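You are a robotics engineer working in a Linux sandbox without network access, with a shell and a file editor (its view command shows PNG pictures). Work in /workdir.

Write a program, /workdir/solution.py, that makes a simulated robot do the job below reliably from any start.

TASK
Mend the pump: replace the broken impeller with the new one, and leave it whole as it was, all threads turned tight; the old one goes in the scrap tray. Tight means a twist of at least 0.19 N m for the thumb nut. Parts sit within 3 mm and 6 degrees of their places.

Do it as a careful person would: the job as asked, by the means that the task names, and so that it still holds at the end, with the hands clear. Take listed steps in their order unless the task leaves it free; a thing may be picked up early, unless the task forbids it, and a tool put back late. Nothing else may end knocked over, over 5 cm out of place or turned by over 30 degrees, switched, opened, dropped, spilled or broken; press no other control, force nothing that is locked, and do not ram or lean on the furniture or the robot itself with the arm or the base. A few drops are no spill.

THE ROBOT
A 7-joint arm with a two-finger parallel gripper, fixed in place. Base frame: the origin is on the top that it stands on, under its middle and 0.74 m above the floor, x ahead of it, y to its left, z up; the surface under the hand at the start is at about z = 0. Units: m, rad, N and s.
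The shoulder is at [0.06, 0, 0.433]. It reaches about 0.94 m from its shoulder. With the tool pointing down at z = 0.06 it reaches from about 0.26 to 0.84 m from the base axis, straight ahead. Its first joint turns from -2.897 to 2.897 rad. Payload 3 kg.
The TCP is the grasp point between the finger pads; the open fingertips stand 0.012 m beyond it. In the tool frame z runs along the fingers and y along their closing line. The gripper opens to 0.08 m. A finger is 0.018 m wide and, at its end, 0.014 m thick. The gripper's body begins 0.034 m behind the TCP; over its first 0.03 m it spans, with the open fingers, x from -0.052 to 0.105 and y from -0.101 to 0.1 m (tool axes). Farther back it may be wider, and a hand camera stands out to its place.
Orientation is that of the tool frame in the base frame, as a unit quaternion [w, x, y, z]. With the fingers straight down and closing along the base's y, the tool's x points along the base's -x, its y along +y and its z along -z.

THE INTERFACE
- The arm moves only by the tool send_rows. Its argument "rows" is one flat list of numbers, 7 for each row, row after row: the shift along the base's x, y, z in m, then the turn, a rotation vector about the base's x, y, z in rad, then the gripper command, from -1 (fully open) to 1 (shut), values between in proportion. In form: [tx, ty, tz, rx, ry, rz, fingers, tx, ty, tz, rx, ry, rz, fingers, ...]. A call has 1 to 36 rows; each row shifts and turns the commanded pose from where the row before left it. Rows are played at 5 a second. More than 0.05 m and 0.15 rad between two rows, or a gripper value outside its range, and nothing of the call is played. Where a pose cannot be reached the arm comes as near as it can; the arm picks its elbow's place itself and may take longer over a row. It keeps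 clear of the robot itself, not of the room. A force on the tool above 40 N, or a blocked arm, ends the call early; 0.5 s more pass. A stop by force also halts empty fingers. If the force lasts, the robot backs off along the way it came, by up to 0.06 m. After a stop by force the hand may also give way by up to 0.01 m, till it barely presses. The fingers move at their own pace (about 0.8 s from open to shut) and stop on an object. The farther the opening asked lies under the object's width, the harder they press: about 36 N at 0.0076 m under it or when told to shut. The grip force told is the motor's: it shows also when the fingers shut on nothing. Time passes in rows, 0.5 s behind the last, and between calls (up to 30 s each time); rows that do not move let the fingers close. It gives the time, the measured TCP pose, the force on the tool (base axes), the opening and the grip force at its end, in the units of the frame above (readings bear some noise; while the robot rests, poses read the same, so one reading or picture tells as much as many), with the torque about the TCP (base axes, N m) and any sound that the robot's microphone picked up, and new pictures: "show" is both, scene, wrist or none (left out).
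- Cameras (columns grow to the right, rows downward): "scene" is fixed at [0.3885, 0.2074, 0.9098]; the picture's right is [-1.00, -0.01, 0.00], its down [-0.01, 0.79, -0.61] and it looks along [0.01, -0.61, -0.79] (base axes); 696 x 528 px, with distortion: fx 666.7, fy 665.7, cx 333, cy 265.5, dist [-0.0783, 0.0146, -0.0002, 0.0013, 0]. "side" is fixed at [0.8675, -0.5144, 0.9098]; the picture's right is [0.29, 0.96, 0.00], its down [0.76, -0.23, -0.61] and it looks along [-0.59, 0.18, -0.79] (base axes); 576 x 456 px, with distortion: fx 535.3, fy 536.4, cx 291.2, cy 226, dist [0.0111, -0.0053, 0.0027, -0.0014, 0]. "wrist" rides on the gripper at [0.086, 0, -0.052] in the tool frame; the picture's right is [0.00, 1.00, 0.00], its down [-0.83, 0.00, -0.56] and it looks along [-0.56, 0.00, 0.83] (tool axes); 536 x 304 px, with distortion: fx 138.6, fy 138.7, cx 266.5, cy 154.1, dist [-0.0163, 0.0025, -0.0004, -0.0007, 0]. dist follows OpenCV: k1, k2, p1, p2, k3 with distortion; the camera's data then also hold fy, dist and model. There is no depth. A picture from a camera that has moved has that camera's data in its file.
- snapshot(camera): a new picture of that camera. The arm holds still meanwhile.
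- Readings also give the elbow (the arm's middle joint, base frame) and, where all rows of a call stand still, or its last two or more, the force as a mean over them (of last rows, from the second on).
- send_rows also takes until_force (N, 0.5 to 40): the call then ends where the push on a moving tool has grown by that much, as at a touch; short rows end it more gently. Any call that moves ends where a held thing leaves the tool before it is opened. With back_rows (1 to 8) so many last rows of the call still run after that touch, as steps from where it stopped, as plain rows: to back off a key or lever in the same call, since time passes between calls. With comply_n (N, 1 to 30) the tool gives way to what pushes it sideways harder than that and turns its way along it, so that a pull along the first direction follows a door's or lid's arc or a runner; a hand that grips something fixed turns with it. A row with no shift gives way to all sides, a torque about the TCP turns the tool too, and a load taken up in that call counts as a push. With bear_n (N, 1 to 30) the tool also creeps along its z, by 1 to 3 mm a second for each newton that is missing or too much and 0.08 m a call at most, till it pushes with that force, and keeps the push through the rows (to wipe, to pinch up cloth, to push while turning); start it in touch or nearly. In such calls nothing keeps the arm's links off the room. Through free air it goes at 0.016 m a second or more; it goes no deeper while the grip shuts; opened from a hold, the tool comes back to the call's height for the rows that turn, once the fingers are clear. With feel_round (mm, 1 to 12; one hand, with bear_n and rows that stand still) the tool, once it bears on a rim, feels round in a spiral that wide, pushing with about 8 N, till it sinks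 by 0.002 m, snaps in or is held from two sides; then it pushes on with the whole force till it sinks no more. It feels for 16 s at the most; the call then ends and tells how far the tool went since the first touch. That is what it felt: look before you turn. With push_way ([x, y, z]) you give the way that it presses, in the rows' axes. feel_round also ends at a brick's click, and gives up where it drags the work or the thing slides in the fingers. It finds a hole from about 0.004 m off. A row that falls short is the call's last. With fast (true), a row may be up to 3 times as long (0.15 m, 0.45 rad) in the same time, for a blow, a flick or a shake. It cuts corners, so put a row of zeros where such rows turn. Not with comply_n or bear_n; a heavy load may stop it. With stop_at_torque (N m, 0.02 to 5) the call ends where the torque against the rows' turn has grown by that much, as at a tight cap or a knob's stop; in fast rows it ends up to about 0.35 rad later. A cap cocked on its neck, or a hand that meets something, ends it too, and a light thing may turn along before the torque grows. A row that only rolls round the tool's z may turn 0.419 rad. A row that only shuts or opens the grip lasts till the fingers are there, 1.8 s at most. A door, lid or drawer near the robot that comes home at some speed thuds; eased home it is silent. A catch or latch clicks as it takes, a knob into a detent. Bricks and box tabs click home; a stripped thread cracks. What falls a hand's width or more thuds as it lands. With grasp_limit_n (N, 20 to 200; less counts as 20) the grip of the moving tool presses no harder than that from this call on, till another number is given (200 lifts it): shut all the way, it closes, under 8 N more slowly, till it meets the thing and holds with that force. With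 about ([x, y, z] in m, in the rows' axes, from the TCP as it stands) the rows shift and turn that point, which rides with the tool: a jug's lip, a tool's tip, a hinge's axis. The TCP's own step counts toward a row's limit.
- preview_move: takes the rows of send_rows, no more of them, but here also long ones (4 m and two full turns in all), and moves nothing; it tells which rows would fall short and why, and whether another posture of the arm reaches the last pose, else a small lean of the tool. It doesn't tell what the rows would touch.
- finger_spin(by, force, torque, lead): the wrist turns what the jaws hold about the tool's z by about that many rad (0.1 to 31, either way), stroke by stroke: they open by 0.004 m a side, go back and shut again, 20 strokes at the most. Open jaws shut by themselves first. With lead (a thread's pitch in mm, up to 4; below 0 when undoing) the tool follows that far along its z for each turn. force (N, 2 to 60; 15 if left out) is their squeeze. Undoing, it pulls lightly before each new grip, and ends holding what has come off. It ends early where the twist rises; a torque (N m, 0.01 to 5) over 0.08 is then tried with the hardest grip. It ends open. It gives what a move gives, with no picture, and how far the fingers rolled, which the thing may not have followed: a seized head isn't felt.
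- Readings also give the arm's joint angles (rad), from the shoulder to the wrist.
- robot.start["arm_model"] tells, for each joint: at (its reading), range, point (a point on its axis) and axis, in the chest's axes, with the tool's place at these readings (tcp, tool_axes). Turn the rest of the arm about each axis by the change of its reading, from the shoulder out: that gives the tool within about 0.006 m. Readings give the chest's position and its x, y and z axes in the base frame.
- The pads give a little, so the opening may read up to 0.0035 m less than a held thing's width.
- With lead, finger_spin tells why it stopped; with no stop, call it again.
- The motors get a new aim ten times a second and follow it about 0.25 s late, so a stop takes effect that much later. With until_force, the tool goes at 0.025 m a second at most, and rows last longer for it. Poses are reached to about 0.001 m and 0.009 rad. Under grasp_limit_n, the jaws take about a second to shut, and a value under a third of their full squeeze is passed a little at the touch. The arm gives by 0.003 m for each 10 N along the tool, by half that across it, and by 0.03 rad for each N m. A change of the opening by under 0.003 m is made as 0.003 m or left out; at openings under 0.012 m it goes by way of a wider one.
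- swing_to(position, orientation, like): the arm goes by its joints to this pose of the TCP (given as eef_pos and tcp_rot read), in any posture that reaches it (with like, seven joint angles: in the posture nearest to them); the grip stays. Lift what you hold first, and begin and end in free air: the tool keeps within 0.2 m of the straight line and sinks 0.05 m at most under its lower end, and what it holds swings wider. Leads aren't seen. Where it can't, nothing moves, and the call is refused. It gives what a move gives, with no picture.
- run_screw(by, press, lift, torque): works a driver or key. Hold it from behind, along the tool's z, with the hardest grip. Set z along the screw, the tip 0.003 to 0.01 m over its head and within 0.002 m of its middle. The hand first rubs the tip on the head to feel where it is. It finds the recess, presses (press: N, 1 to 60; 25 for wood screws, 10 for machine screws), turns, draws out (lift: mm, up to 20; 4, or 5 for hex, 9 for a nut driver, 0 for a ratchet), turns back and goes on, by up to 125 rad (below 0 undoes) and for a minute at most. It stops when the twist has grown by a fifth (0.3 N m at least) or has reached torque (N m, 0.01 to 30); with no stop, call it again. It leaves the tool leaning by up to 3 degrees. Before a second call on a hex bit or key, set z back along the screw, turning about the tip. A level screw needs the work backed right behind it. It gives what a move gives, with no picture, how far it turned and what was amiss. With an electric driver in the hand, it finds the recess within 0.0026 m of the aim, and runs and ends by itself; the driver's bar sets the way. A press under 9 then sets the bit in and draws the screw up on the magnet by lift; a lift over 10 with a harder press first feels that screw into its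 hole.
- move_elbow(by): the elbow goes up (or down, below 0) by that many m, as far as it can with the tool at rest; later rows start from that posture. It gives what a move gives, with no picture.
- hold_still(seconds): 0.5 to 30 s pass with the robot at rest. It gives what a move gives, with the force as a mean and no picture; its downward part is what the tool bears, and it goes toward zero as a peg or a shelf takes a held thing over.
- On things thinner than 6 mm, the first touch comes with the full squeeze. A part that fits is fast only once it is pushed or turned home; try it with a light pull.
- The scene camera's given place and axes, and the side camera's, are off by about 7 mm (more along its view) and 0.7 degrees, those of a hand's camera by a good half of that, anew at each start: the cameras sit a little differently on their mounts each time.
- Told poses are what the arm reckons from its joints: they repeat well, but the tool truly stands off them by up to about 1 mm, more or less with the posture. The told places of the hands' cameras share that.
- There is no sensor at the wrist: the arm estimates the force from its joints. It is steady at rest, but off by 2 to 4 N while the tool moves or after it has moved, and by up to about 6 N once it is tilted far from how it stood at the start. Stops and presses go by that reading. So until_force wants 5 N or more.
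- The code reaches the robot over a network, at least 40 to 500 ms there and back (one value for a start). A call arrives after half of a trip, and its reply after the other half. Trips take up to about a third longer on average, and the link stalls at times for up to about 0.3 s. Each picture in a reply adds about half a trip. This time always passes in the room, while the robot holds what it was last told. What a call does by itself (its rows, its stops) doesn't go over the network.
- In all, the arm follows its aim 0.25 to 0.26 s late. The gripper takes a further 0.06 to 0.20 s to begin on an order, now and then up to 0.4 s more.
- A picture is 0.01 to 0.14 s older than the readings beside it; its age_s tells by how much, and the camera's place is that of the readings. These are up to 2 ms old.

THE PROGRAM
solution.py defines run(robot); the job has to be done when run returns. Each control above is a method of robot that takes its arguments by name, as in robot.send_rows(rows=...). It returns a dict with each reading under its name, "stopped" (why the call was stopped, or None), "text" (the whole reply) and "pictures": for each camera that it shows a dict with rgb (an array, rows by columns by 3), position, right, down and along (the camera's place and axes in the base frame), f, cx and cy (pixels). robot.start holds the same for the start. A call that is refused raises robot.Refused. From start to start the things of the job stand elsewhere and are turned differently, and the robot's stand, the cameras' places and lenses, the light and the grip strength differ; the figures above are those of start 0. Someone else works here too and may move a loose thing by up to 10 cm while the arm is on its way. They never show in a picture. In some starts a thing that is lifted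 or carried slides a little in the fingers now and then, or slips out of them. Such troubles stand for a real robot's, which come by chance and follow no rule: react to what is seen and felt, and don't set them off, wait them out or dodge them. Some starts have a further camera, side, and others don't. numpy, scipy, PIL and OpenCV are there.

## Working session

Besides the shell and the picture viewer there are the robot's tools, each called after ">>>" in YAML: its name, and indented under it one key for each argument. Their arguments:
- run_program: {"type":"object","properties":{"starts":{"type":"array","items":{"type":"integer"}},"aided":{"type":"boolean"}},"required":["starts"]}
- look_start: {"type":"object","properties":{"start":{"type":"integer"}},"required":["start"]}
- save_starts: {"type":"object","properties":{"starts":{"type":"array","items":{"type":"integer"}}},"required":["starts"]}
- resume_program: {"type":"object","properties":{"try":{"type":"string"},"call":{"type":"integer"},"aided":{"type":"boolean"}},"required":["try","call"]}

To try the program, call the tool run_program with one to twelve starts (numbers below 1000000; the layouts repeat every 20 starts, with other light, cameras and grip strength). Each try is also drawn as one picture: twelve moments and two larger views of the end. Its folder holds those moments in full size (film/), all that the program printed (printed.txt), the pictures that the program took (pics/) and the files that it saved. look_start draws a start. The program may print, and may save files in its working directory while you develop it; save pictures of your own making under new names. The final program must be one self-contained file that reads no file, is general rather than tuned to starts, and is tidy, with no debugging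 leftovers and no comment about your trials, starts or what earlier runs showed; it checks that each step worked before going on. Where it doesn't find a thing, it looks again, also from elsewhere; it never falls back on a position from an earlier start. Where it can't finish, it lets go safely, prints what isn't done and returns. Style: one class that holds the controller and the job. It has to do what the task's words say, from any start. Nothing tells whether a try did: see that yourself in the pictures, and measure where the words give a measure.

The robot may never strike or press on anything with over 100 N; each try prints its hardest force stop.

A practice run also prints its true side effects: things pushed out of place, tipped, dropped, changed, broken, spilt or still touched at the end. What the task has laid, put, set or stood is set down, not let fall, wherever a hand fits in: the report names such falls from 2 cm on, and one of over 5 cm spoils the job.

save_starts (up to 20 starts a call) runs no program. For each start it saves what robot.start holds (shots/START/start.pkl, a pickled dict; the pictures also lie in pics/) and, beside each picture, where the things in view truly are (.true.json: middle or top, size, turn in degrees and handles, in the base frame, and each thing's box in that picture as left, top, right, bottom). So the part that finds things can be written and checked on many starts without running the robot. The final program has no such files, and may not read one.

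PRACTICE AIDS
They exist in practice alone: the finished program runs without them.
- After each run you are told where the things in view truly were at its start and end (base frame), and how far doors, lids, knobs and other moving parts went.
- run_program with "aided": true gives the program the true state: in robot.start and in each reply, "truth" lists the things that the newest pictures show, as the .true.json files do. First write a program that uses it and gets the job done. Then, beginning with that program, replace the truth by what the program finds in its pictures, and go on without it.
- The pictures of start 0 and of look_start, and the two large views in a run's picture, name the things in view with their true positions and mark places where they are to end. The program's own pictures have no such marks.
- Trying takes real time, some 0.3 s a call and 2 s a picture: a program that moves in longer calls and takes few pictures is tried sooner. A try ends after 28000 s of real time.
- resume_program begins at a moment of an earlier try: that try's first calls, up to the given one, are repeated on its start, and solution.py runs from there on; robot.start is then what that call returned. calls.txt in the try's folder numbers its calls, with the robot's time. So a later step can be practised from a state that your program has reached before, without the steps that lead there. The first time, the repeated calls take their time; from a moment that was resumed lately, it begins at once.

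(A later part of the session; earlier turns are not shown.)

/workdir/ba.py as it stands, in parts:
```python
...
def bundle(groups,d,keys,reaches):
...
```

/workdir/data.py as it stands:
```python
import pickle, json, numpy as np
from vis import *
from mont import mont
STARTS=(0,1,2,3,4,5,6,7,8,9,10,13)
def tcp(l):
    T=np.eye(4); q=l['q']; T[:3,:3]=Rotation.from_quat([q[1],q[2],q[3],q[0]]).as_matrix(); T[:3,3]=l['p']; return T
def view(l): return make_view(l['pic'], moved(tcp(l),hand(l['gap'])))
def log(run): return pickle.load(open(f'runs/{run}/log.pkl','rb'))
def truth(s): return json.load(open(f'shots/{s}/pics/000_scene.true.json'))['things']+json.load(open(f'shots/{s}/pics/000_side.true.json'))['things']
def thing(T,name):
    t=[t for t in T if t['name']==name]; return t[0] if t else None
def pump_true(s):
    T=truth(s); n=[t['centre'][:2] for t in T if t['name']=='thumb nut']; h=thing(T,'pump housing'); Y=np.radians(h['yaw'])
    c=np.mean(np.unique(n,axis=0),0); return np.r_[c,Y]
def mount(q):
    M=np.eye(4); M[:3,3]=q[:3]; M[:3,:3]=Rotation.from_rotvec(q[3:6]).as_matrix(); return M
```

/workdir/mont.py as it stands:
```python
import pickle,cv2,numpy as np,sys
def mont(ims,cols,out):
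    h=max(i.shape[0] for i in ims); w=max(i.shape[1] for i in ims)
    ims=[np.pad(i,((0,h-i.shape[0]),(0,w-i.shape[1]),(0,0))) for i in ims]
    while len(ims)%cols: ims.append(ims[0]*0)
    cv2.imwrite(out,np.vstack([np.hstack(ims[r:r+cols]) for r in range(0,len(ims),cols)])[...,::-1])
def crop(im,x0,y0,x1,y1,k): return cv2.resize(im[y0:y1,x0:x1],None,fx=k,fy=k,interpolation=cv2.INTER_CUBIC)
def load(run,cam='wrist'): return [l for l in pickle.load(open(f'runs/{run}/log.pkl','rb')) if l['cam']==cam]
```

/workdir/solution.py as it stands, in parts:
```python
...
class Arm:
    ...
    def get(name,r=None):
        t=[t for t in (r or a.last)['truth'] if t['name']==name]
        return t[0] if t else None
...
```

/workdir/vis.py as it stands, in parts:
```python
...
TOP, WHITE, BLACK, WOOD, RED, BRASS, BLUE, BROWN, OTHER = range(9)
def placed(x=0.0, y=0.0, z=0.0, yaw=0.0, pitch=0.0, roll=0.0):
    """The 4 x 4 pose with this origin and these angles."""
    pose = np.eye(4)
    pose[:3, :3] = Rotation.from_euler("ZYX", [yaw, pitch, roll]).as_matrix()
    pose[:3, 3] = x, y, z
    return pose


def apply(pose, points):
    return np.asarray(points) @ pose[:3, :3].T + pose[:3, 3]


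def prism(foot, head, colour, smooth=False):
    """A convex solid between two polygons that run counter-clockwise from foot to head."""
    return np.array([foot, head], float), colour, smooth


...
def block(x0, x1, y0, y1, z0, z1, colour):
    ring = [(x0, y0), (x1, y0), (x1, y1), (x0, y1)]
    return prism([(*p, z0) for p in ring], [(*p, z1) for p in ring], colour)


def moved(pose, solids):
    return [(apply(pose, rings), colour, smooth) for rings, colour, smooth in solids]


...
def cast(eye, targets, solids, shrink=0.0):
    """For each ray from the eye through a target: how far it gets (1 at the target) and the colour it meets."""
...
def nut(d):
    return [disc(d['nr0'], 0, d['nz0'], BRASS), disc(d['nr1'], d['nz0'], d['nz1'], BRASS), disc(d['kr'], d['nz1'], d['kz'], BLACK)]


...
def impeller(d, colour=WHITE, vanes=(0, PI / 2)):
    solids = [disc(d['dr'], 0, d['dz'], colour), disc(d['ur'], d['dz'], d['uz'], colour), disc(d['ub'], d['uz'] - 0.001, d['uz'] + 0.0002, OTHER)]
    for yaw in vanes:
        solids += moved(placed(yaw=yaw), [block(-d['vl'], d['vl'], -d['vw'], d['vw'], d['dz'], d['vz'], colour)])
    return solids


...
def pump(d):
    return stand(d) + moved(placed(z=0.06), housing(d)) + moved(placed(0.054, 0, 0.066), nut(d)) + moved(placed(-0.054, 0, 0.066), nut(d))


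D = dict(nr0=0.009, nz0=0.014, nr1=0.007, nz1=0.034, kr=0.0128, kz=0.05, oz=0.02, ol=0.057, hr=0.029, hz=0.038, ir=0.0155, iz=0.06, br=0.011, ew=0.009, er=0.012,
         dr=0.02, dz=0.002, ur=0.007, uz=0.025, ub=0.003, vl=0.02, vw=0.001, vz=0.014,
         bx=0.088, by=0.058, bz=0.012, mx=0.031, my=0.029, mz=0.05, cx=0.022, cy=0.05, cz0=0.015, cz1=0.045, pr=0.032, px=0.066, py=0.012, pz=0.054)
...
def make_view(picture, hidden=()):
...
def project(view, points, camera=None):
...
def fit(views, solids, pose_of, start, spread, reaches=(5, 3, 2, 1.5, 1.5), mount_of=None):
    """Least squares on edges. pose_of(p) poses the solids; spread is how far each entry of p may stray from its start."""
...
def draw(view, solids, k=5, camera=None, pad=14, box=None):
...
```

View /workdir/v/a.png

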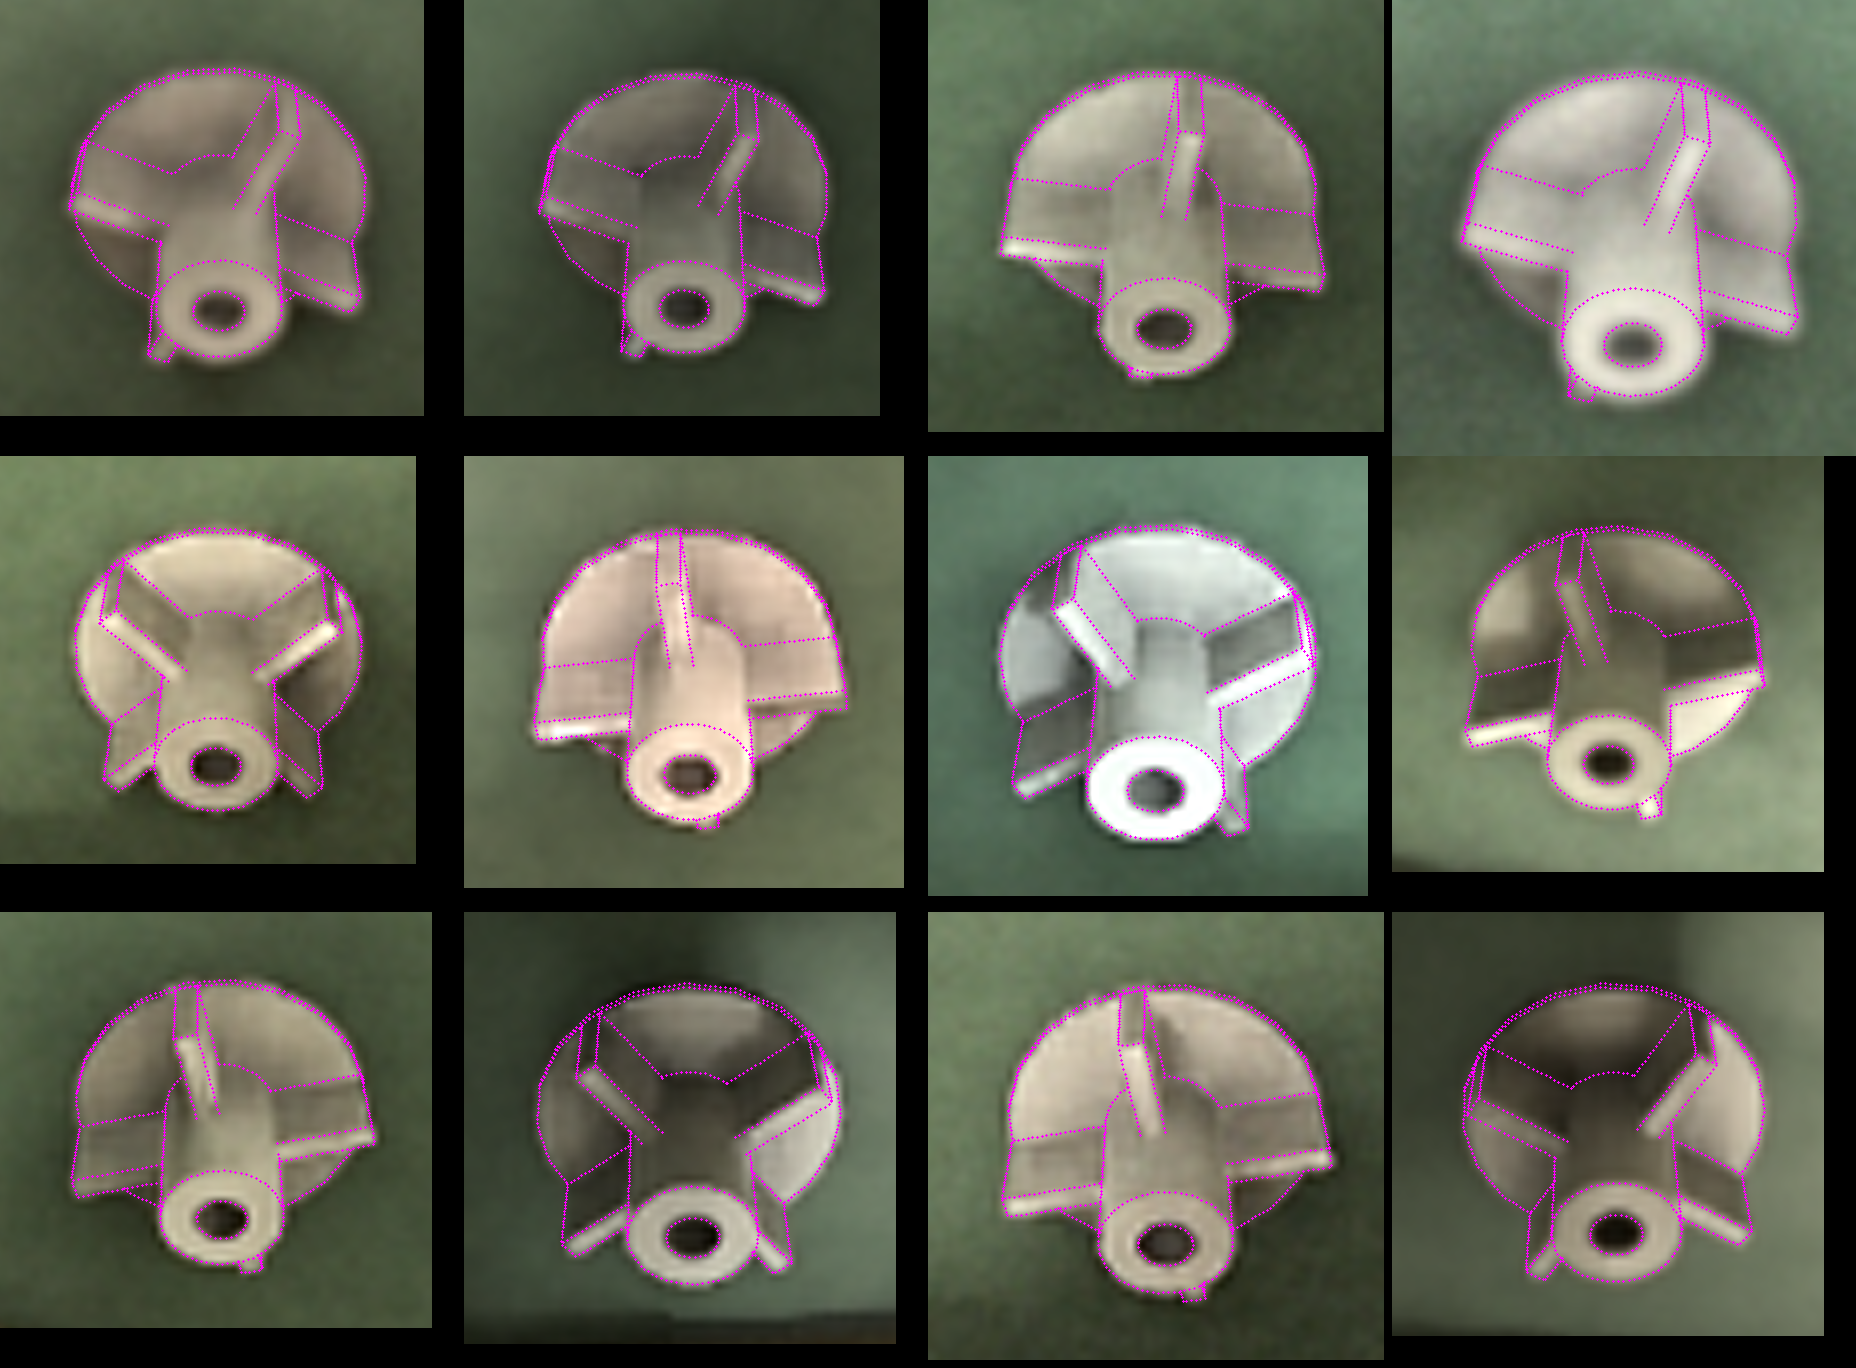

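```bash
cd /workdir; cat >> vis.py <<'E'
D.update(dr=.0202, dz=.0012, ur=.0076, uz=.0243, ub=.0031, vl=.0202, vw=.0014, vz=.0132, tx=.065, ty=.05, tz=.025, lx=.21, l0=-.0965, l1=.038, lz=.265)


def tray(d):
    return [block(-d['tx'], d['tx'], -d['ty'], d['ty'], 0, d['tz'], RED)]


def leaflet(d):
    foot = [(-d['lx'], d['l0'], 0), (d['lx'], d['l0'], 0), (d['lx'], d['l0'] + .002, 0), (-d['lx'], d['l0'] + .002, 0)]
    return [prism(foot, np.add(foot, (0, d['l1'] - d['l0'], d['lz'])), WHITE)]
E
cat > t3.py <<'E'
from ba import *
ALL=[s for s in range(20) if s!=11]
G=[];ims=[]
def P(t): return placed(*t['centre'][:2],0,np.radians(t['yaw']))
for s in ALL:
    st=pickle.load(open(f'shots/{s}/start.pkl','rb')); T=truth(s); t=pump_true(s)
    v=make_view(st['pictures']['scene'])
    model=lambda d,p,T=T,t=t: moved(placed(t[0],t[1],0,t[2]),pump(d))+moved(P(thing(T,'scrap tray')),tray(d))+moved(P(thing(T,'leaflet')),leaflet(d))
    sp=np.array([.007]*3+[.012]*3)
    p,q=fit([v],model(D,0),lambda p:np.eye(4),np.zeros(6),sp,reaches=(14,10,8,6,4,3),mount_of=mount)
    G.append(dict(views=[v],model=model,p=p,p0=np.zeros(6),spread=sp,mount=mount))
d=bundle(G,D,'tx ty tz lx l0 l1 lz'.split(),(12,10,8,6,4,3,2))
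for s,g in zip(ALL,G):
    p=g['p']; print(s,(p[:3]*1e3).round(1),np.degrees(p[3:]).round(2))
    v=g['views'][0]
    ims.append(draw(v,g['model'](d,p),k=1,camera=v['camera']@mount(p),box=(0,0,696,528)))
mont(ims[:6],3,'v/a.png')
pickle.dump({s:g['p'] for s,g in zip(ALL,G)},open('scene_mount.pkl','wb'))
E
python t3.py
```

```text
Traceback (most recent call last):
  File "/workdir/t3.py", line 10, in <module>
    p,q=fit([v],model(D,0),lambda p:np.eye(4),np.zeros(6),sp,reaches=(14,10,8,6,4,3),mount_of=mount)
                ~~~~~^^^^^
  File "/workdir/t3.py", line 8, in <lambda>
    model=lambda d,p,T=T,t=t: moved(placed(t[0],t[1],0,t[2]),pump(d))+moved(P(thing(T,'scrap tray')),tray(d))+moved(P(thing(T,'leaflet')),leaflet(d))
                                                                            ~^^^^^^^^^^^^^^^^^^^^^^^
  File "/workdir/t3.py", line 4, in P
    def P(t): return placed(*t['centre'][:2],0,np.radians(t['yaw']))
                             ~^^^^^^^^^^
TypeError: 'NoneType' object is not subscriptable
```

View /workdir/v/a.png

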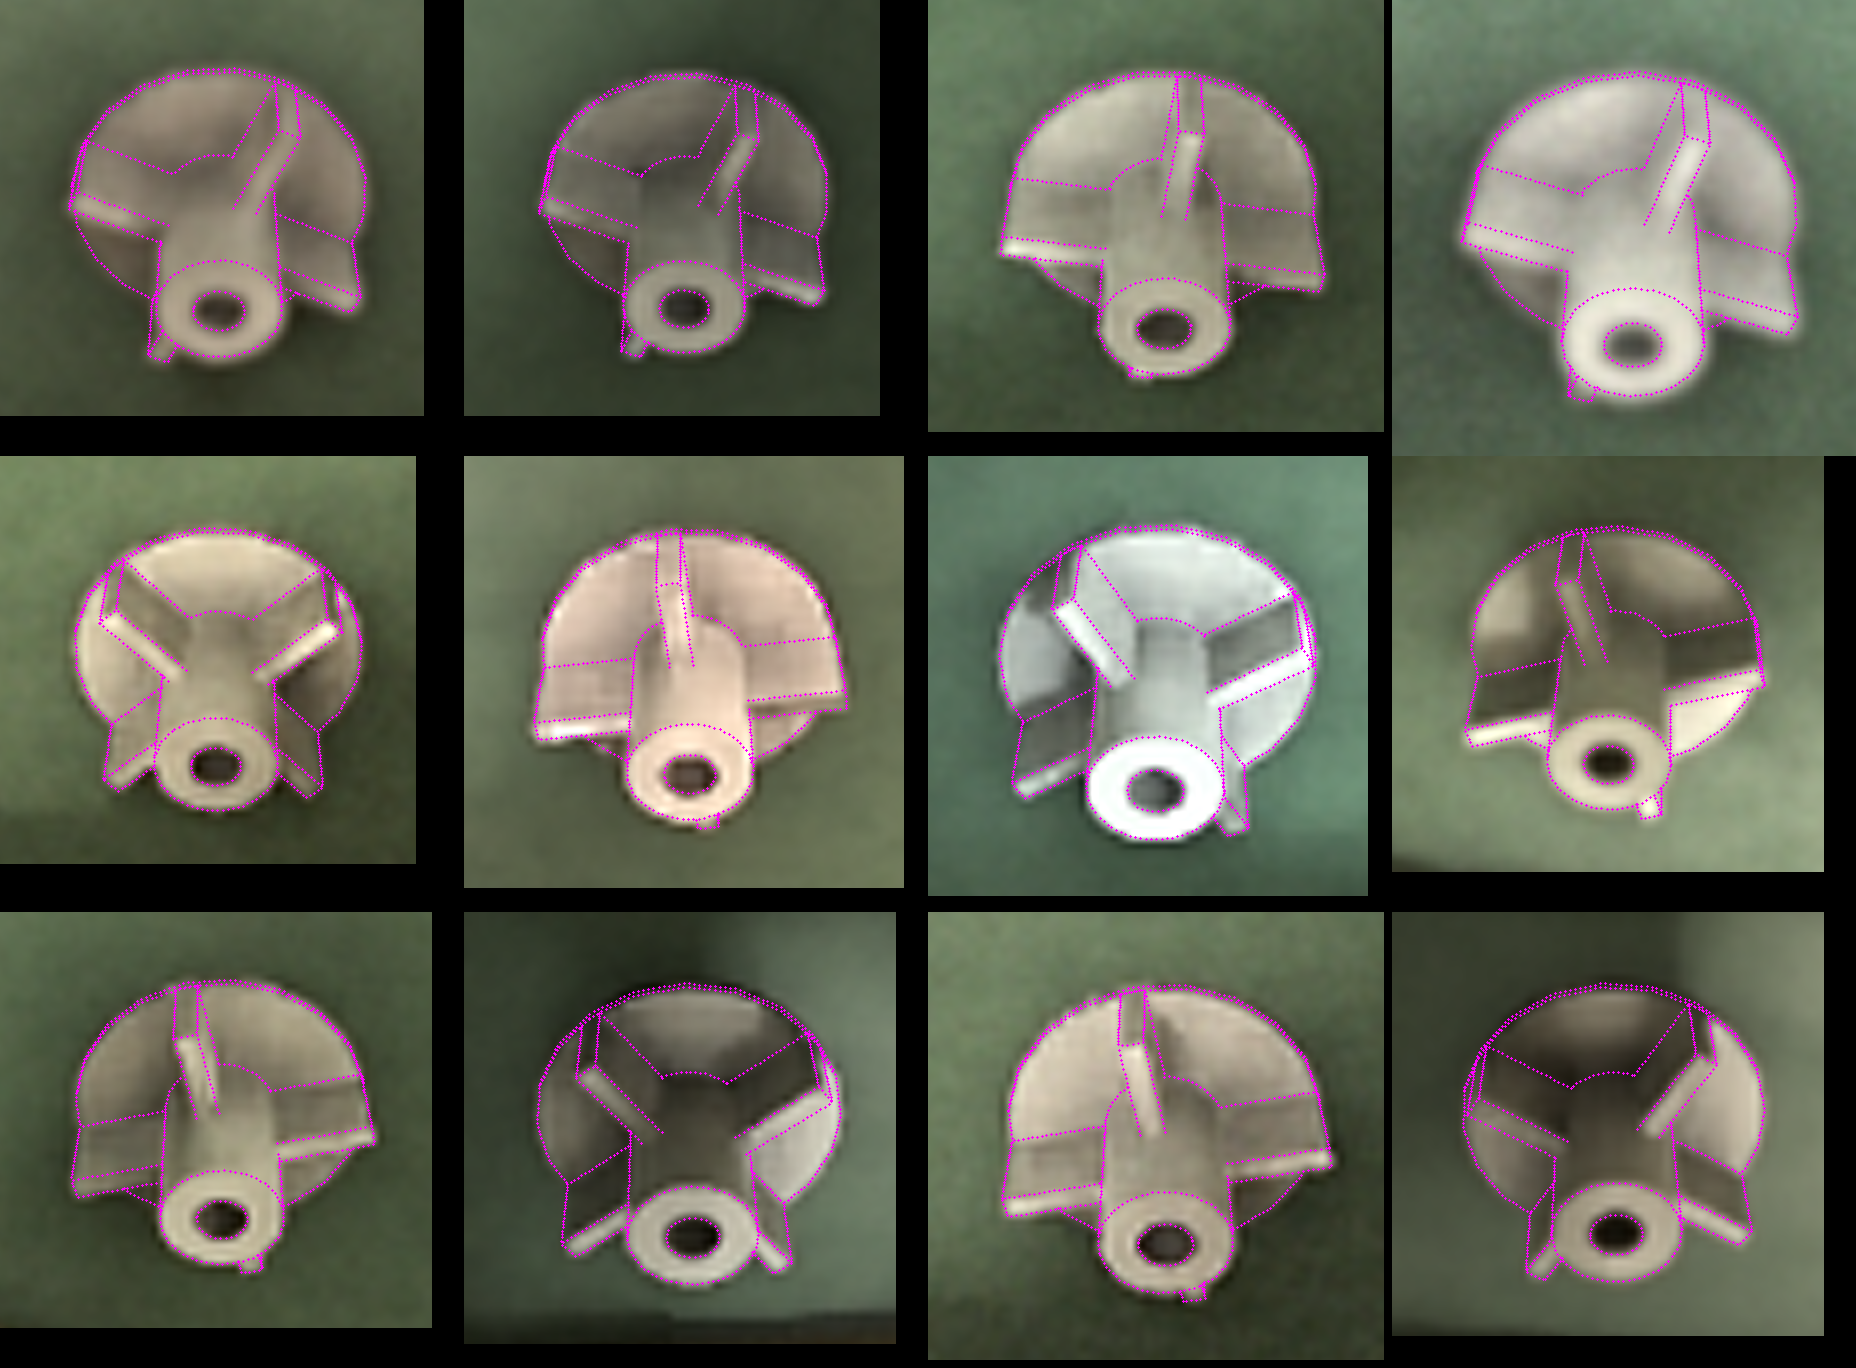

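```bash
cd /workdir; python - <<'E'
s=open('t3.py').read()
s=s.replace("def P(t): return placed(*t['centre'][:2],0,np.radians(t['yaw']))","def P(t): return placed(*t['centre'][:2],0,np.radians(t['yaw'])) if t else placed(5,5)")
open('t3.py','w').write(s)
E
python t3.py; python -c "
from data import *
print([s for s in range(20) if s!=11 and not thing(truth(s),'scrap tray')])"
```

```text
quality 0.646 {'tx': np.float64(63.3), 'ty': np.float64(48.8), 'tz': np.float64(24.3), 'lx': np.float64(210.5), 'l0': np.float64(-94.8), 'l1': np.float64(56.3), 'lz': np.float64(262.3)}
0 [ 6.  -5.2  4.4] [-0.59  0.61  0.11]
1 [-0.4 -1.2 -7.9] [-0.25  0.65 -0.5 ]
2 [-1.5  1.1  2.9] [-0.48  0.33  0.08]
3 [ 3.6 -0.4  2.1] [-1.1   0.24 -0.06]
4 [-2.2 -2.2  0.6] [ 0.23 -0.21  0.44]
5 [ 2.9  0.8 -4.1] [-0.46  0.4  -0.5 ]
6 [ 2.2 -5.6 12.1] [0.21 0.5  0.45]
7 [ -0.6 -10.9   8.3] [-0.68  0.74 -0.24]
8 [ 7.1  0.8 -2.5] [0.49 0.4  0.89]
9 [ 4.6 -3.5 -6.2] [-0.19 -0.6  -0.02]
10 [ -0.4   7.4 -10.2] [ 0.34 -0.19 -0.3 ]
12 [-0.   0.6 -4.6] [-0.26  0.36  0.81]
13 [-2.7  2.9  2.9] [ 0.05 -0.34 -0.3 ]
14 [ 0.1 -4.2  6. ] [-0.67 -0.2   0.32]
15 [  3.1 -10.9   8.7] [0.08 0.1  0.24]
16 [-4.3  1.4 11.9] [ 0.05 -0.18 -0.02]
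17 [-16.4 -33.3  -7.7] [-2.89  1.22 -0.91]
18 [  0.  -12.4  -6.3] [-0.29 -0.79  0.06]
19 [-4.2 -1.1 -8.9] [-0.68  0.53  0.53]
[2, 4, 6, 9, 13, 19]
```

View /workdir/v/a.png

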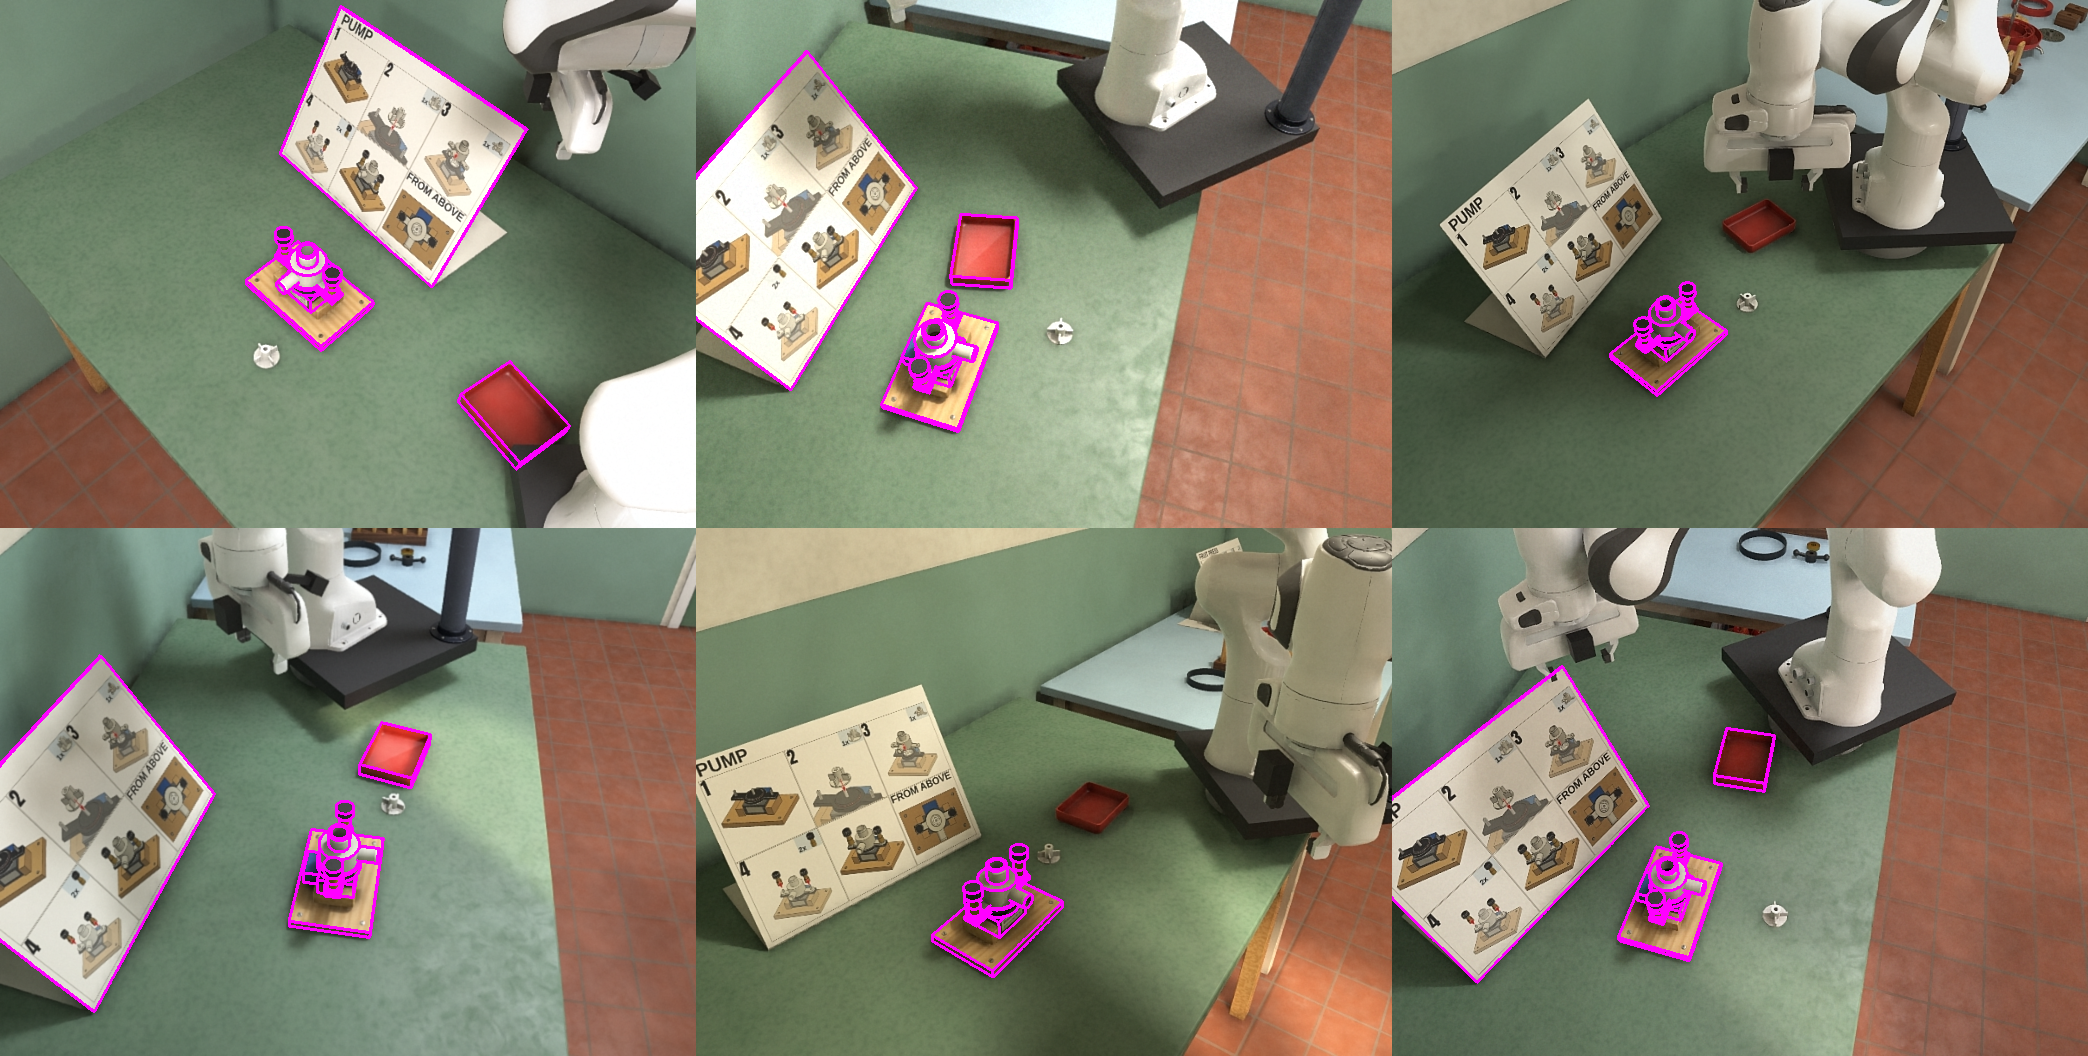

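```bash
cd /workdir; cat >> vis.py <<'E'
D.update(tx=.0635, ty=.049, tz=.0245, lx=.21, l0=-.095, l1=.056, lz=.263)
E
cat > t4.py <<'E'
from data import *
import matplotlib
E
python -c "import matplotlib" ; cat > t4.py <<'E'
from data import *
_,P=pickle.load(open('ba1.0.pkl','rb')); SM=pickle.load(open('scene_mount.pkl','rb'))
def Pz(t): return placed(*t['centre'][:2],t['foot_top_z'][0],np.radians(t['yaw']))
S={}
def collect(v,solids,tag,isolate=True):
    px=project(v,np.vstack([s[0].reshape(-1,3) for s in solids])); h,w=v['tone'].shape[:2]
    x0,y0=np.maximum(px.min(0)-5,0).astype(int); x1,y1=np.minimum(px.max(0)+5,(w,h)).astype(int)
    if x1-x0<8 or y1-y0<8: return
    U=np.dstack(np.meshgrid(np.arange(x0,x1),np.arange(y0,y1))).astype(float)
    K=np.array([[v['focal'][0],0,v['middle'][0]],[0,v['focal'][1],v['middle'][1]],[0,0,1]])
    xy=cv2.undistortPoints(U.reshape(-1,1,2),K,v['dist']).reshape(-1,2)
    T=apply(v['camera'],np.c_[xy,np.ones(len(xy))])
    c=cast(v['camera'][:3,3],T,solids+v['hidden'])[1].reshape(U.shape[:2])
    for k in range(8):
        m=cv2.erode((c==k).astype(np.uint8),np.ones((3,3)))>0
        if m.sum()>5:
            f=v['tone'][y0:y1,x0:x1][m]; S.setdefault((k,tag),[]).append(f[np.random.choice(len(f),100)])
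for s in STARTS:
    t=pump_true(s); p=P[s]
    for l in log(f'014_start{s}'):
        v=view(l) if l['cam']=='wrist' else make_view(l['pic'])
        v['camera']=v['camera']@mount(p[3:] if l['cam']=='wrist' else SM[s])
        if l['tag'] in('over','c0','cal'):
            collect(v,moved(placed(p[0],p[1],0,p[2]),pump(D)),'pump '+l['cam'])
            if thing(l['truth'],'scrap tray') and l['cam']=='scene': collect(v,moved(Pz(thing(l['truth'],'scrap tray')),tray(D)),'tray')
        if l['tag'] in('imp',) or l['cam']=='scene' and thing(l['truth'],'new impeller'): collect(v,moved(Pz(thing(l['truth'],'new impeller')),impeller(D)),'imp '+l['cam'])
# start 14
L=[l for l in log('002_start14') if l['cam']=='wrist']
for r in ('006','007','008'):
  for l in log(r+'_start14'):
    if l['cam']!='wrist' or not l['truth']: continue
    v=view(l)
    for t in l['truth']:
        m={'thumb nut':nut(D),'broken impeller':impeller(D,BROWN,(0,)),'old impeller':impeller(D,BROWN,(0,))}.get(t['name'])
        if m:
            T=Pz(t); p,q=fit([v],m,lambda p:placed(p[0],p[1],p[2])@T,np.zeros(3),[.004]*3,reaches=(6,4,3,2))
            if q>.3: collect(v,moved(placed(*p)@T,m),t['name'])
names='TOP WHITE BLACK WOOD RED BRASS BLUE BROWN'.split()
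for (k,tag),f in sorted(S.items()):
    f=np.vstack(f); print(f'{names[k]:6}{tag:16}',len(f),*[np.percentile(f[:,i],(3,25,50,75,97)).round(2) for i in range(3)])
E
python t4.py
```

```text
TOP   broken impeller  1100 [-1.19 -0.83 -0.63 -0.45  0.21] [-0.    0.2   0.37  0.97  1.09] [-0.19 -0.02  0.03  0.1   0.18]
TOP   imp scene        2400 [-0.78 -0.24 -0.    0.07  0.17] [-0.03 -0.    0.01  0.02  0.12] [-0.07 -0.02 -0.    0.01  0.05]
TOP   imp wrist        2400 [-0.67 -0.38 -0.11  0.04  0.21] [-0.03 -0.01  0.01  0.02  0.07] [-0.06 -0.02 -0.    0.02  0.08]
TOP   pump scene       1200 [-0.76 -0.23 -0.09  0.03  0.17] [-0.02 -0.    0.01  0.02  0.17] [-0.08 -0.03 -0.01  0.    0.04]
TOP   pump wrist       6000 [-0.7  -0.31 -0.07  0.05  0.33] [-0.05 -0.02  0.01  0.03  0.11] [-0.1  -0.05 -0.03  0.    0.08]
TOP   thumb nut        2600 [-0.76 -0.05  0.06  0.14  0.41] [-0.05 -0.03 -0.02 -0.    0.32] [-0.12 -0.02 -0.01  0.01  0.07]
TOP   tray             600 [-0.97 -0.47 -0.12  0.02  0.36] [-0.02  0.01  0.04  0.09  0.21] [-0.09 -0.03 -0.01  0.02  0.12]
WHITE imp scene        2400 [-0.56 -0.09  0.27  0.52  0.71] [0.13 0.16 0.18 0.19 0.21] [0.01 0.07 0.11 0.13 0.17]
WHITE imp wrist        2400 [-0.41  0.05  0.33  0.51  0.74] [0.14 0.17 0.18 0.19 0.21] [0.04 0.1  0.12 0.14 0.17]
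WHITE pump scene       1200 [-0.39  0.02  0.37  0.53  0.68] [0.14 0.17 0.19 0.2  0.22] [-0.01  0.05  0.1   0.12  0.14]
WHITE pump wrist       6000 [-0.23  0.17  0.45  0.57  0.69] [0.15 0.17 0.18 0.2  0.22] [0.01 0.07 0.09 0.11 0.14]
BLACK pump scene       1200 [-1.5  -1.03 -0.74 -0.63 -0.4 ] [0.1  0.16 0.18 0.2  0.29] [-0.13  0.03  0.1   0.13  0.17]
BLACK pump wrist       6000 [-1.44 -0.93 -0.75 -0.61 -0.05] [0.09 0.16 0.18 0.2  0.27] [-0.09  0.05  0.1   0.13  0.19]
BLACK thumb nut        2300 [-1.36 -1.16 -0.92 -0.47 -0.04] [0.02 0.09 0.13 0.16 0.19] [-0.11  0.02  0.07  0.13  0.18]
WOOD  pump scene       1200 [-0.74 -0.04  0.23  0.34  0.44] [0.28 0.35 0.37 0.39 0.43] [-0.35 -0.22 -0.19 -0.16 -0.12]
WOOD  pump wrist       6000 [-0.61  0.11  0.32  0.41  0.57] [0.24 0.33 0.35 0.37 0.41] [-0.26 -0.2  -0.17 -0.14 -0.02]
RED   tray             600 [-1.38 -0.71 -0.4  -0.15  0.13] [0.11 0.95 1.05 1.14 1.44] [-0.15 -0.02  0.03  0.06  0.1 ]
BRASS pump scene       1200 [-0.99 -0.72 -0.56 -0.41 -0.19] [0.27 0.39 0.42 0.46 0.51] [-1.08 -0.82 -0.69 -0.57 -0.33]
BRASS pump wrist       4300 [-1.08 -0.69 -0.47 -0.29  0.11] [0.29 0.38 0.43 0.47 0.55] [-1.17 -0.81 -0.64 -0.45 -0.13]
BRASS thumb nut        2300 [-1.06 -0.84 -0.73 -0.57 -0.29] [0.11 0.19 0.23 0.3  0.46] [-1.03 -0.85 -0.77 -0.64 -0.19]
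BLUE  pump scene       1000 [-1.17 -0.95 -0.62 -0.3  -0.12] [-0.17 -0.12 -0.06  0.03  0.19] [-0.04  0.23  0.45  0.53  0.59]
BLUE  pump wrist       4800 [-0.96 -0.67 -0.5  -0.33 -0.17] [-0.23 -0.17 -0.13 -0.06  0.2 ] [0.21 0.46 0.51 0.55 0.59]
BROWN broken impeller  1100 [-1.5  -1.02 -0.78 -0.47  0.08] [0.32 0.38 0.4  0.42 0.54] [-0.29 -0.22 -0.18 -0.15 -0.06]Traceback (most recent call last):
  File "<string>", line 1, in <module>
    import matplotlib
ModuleNotFoundError: No module named 'matplotlib'
```

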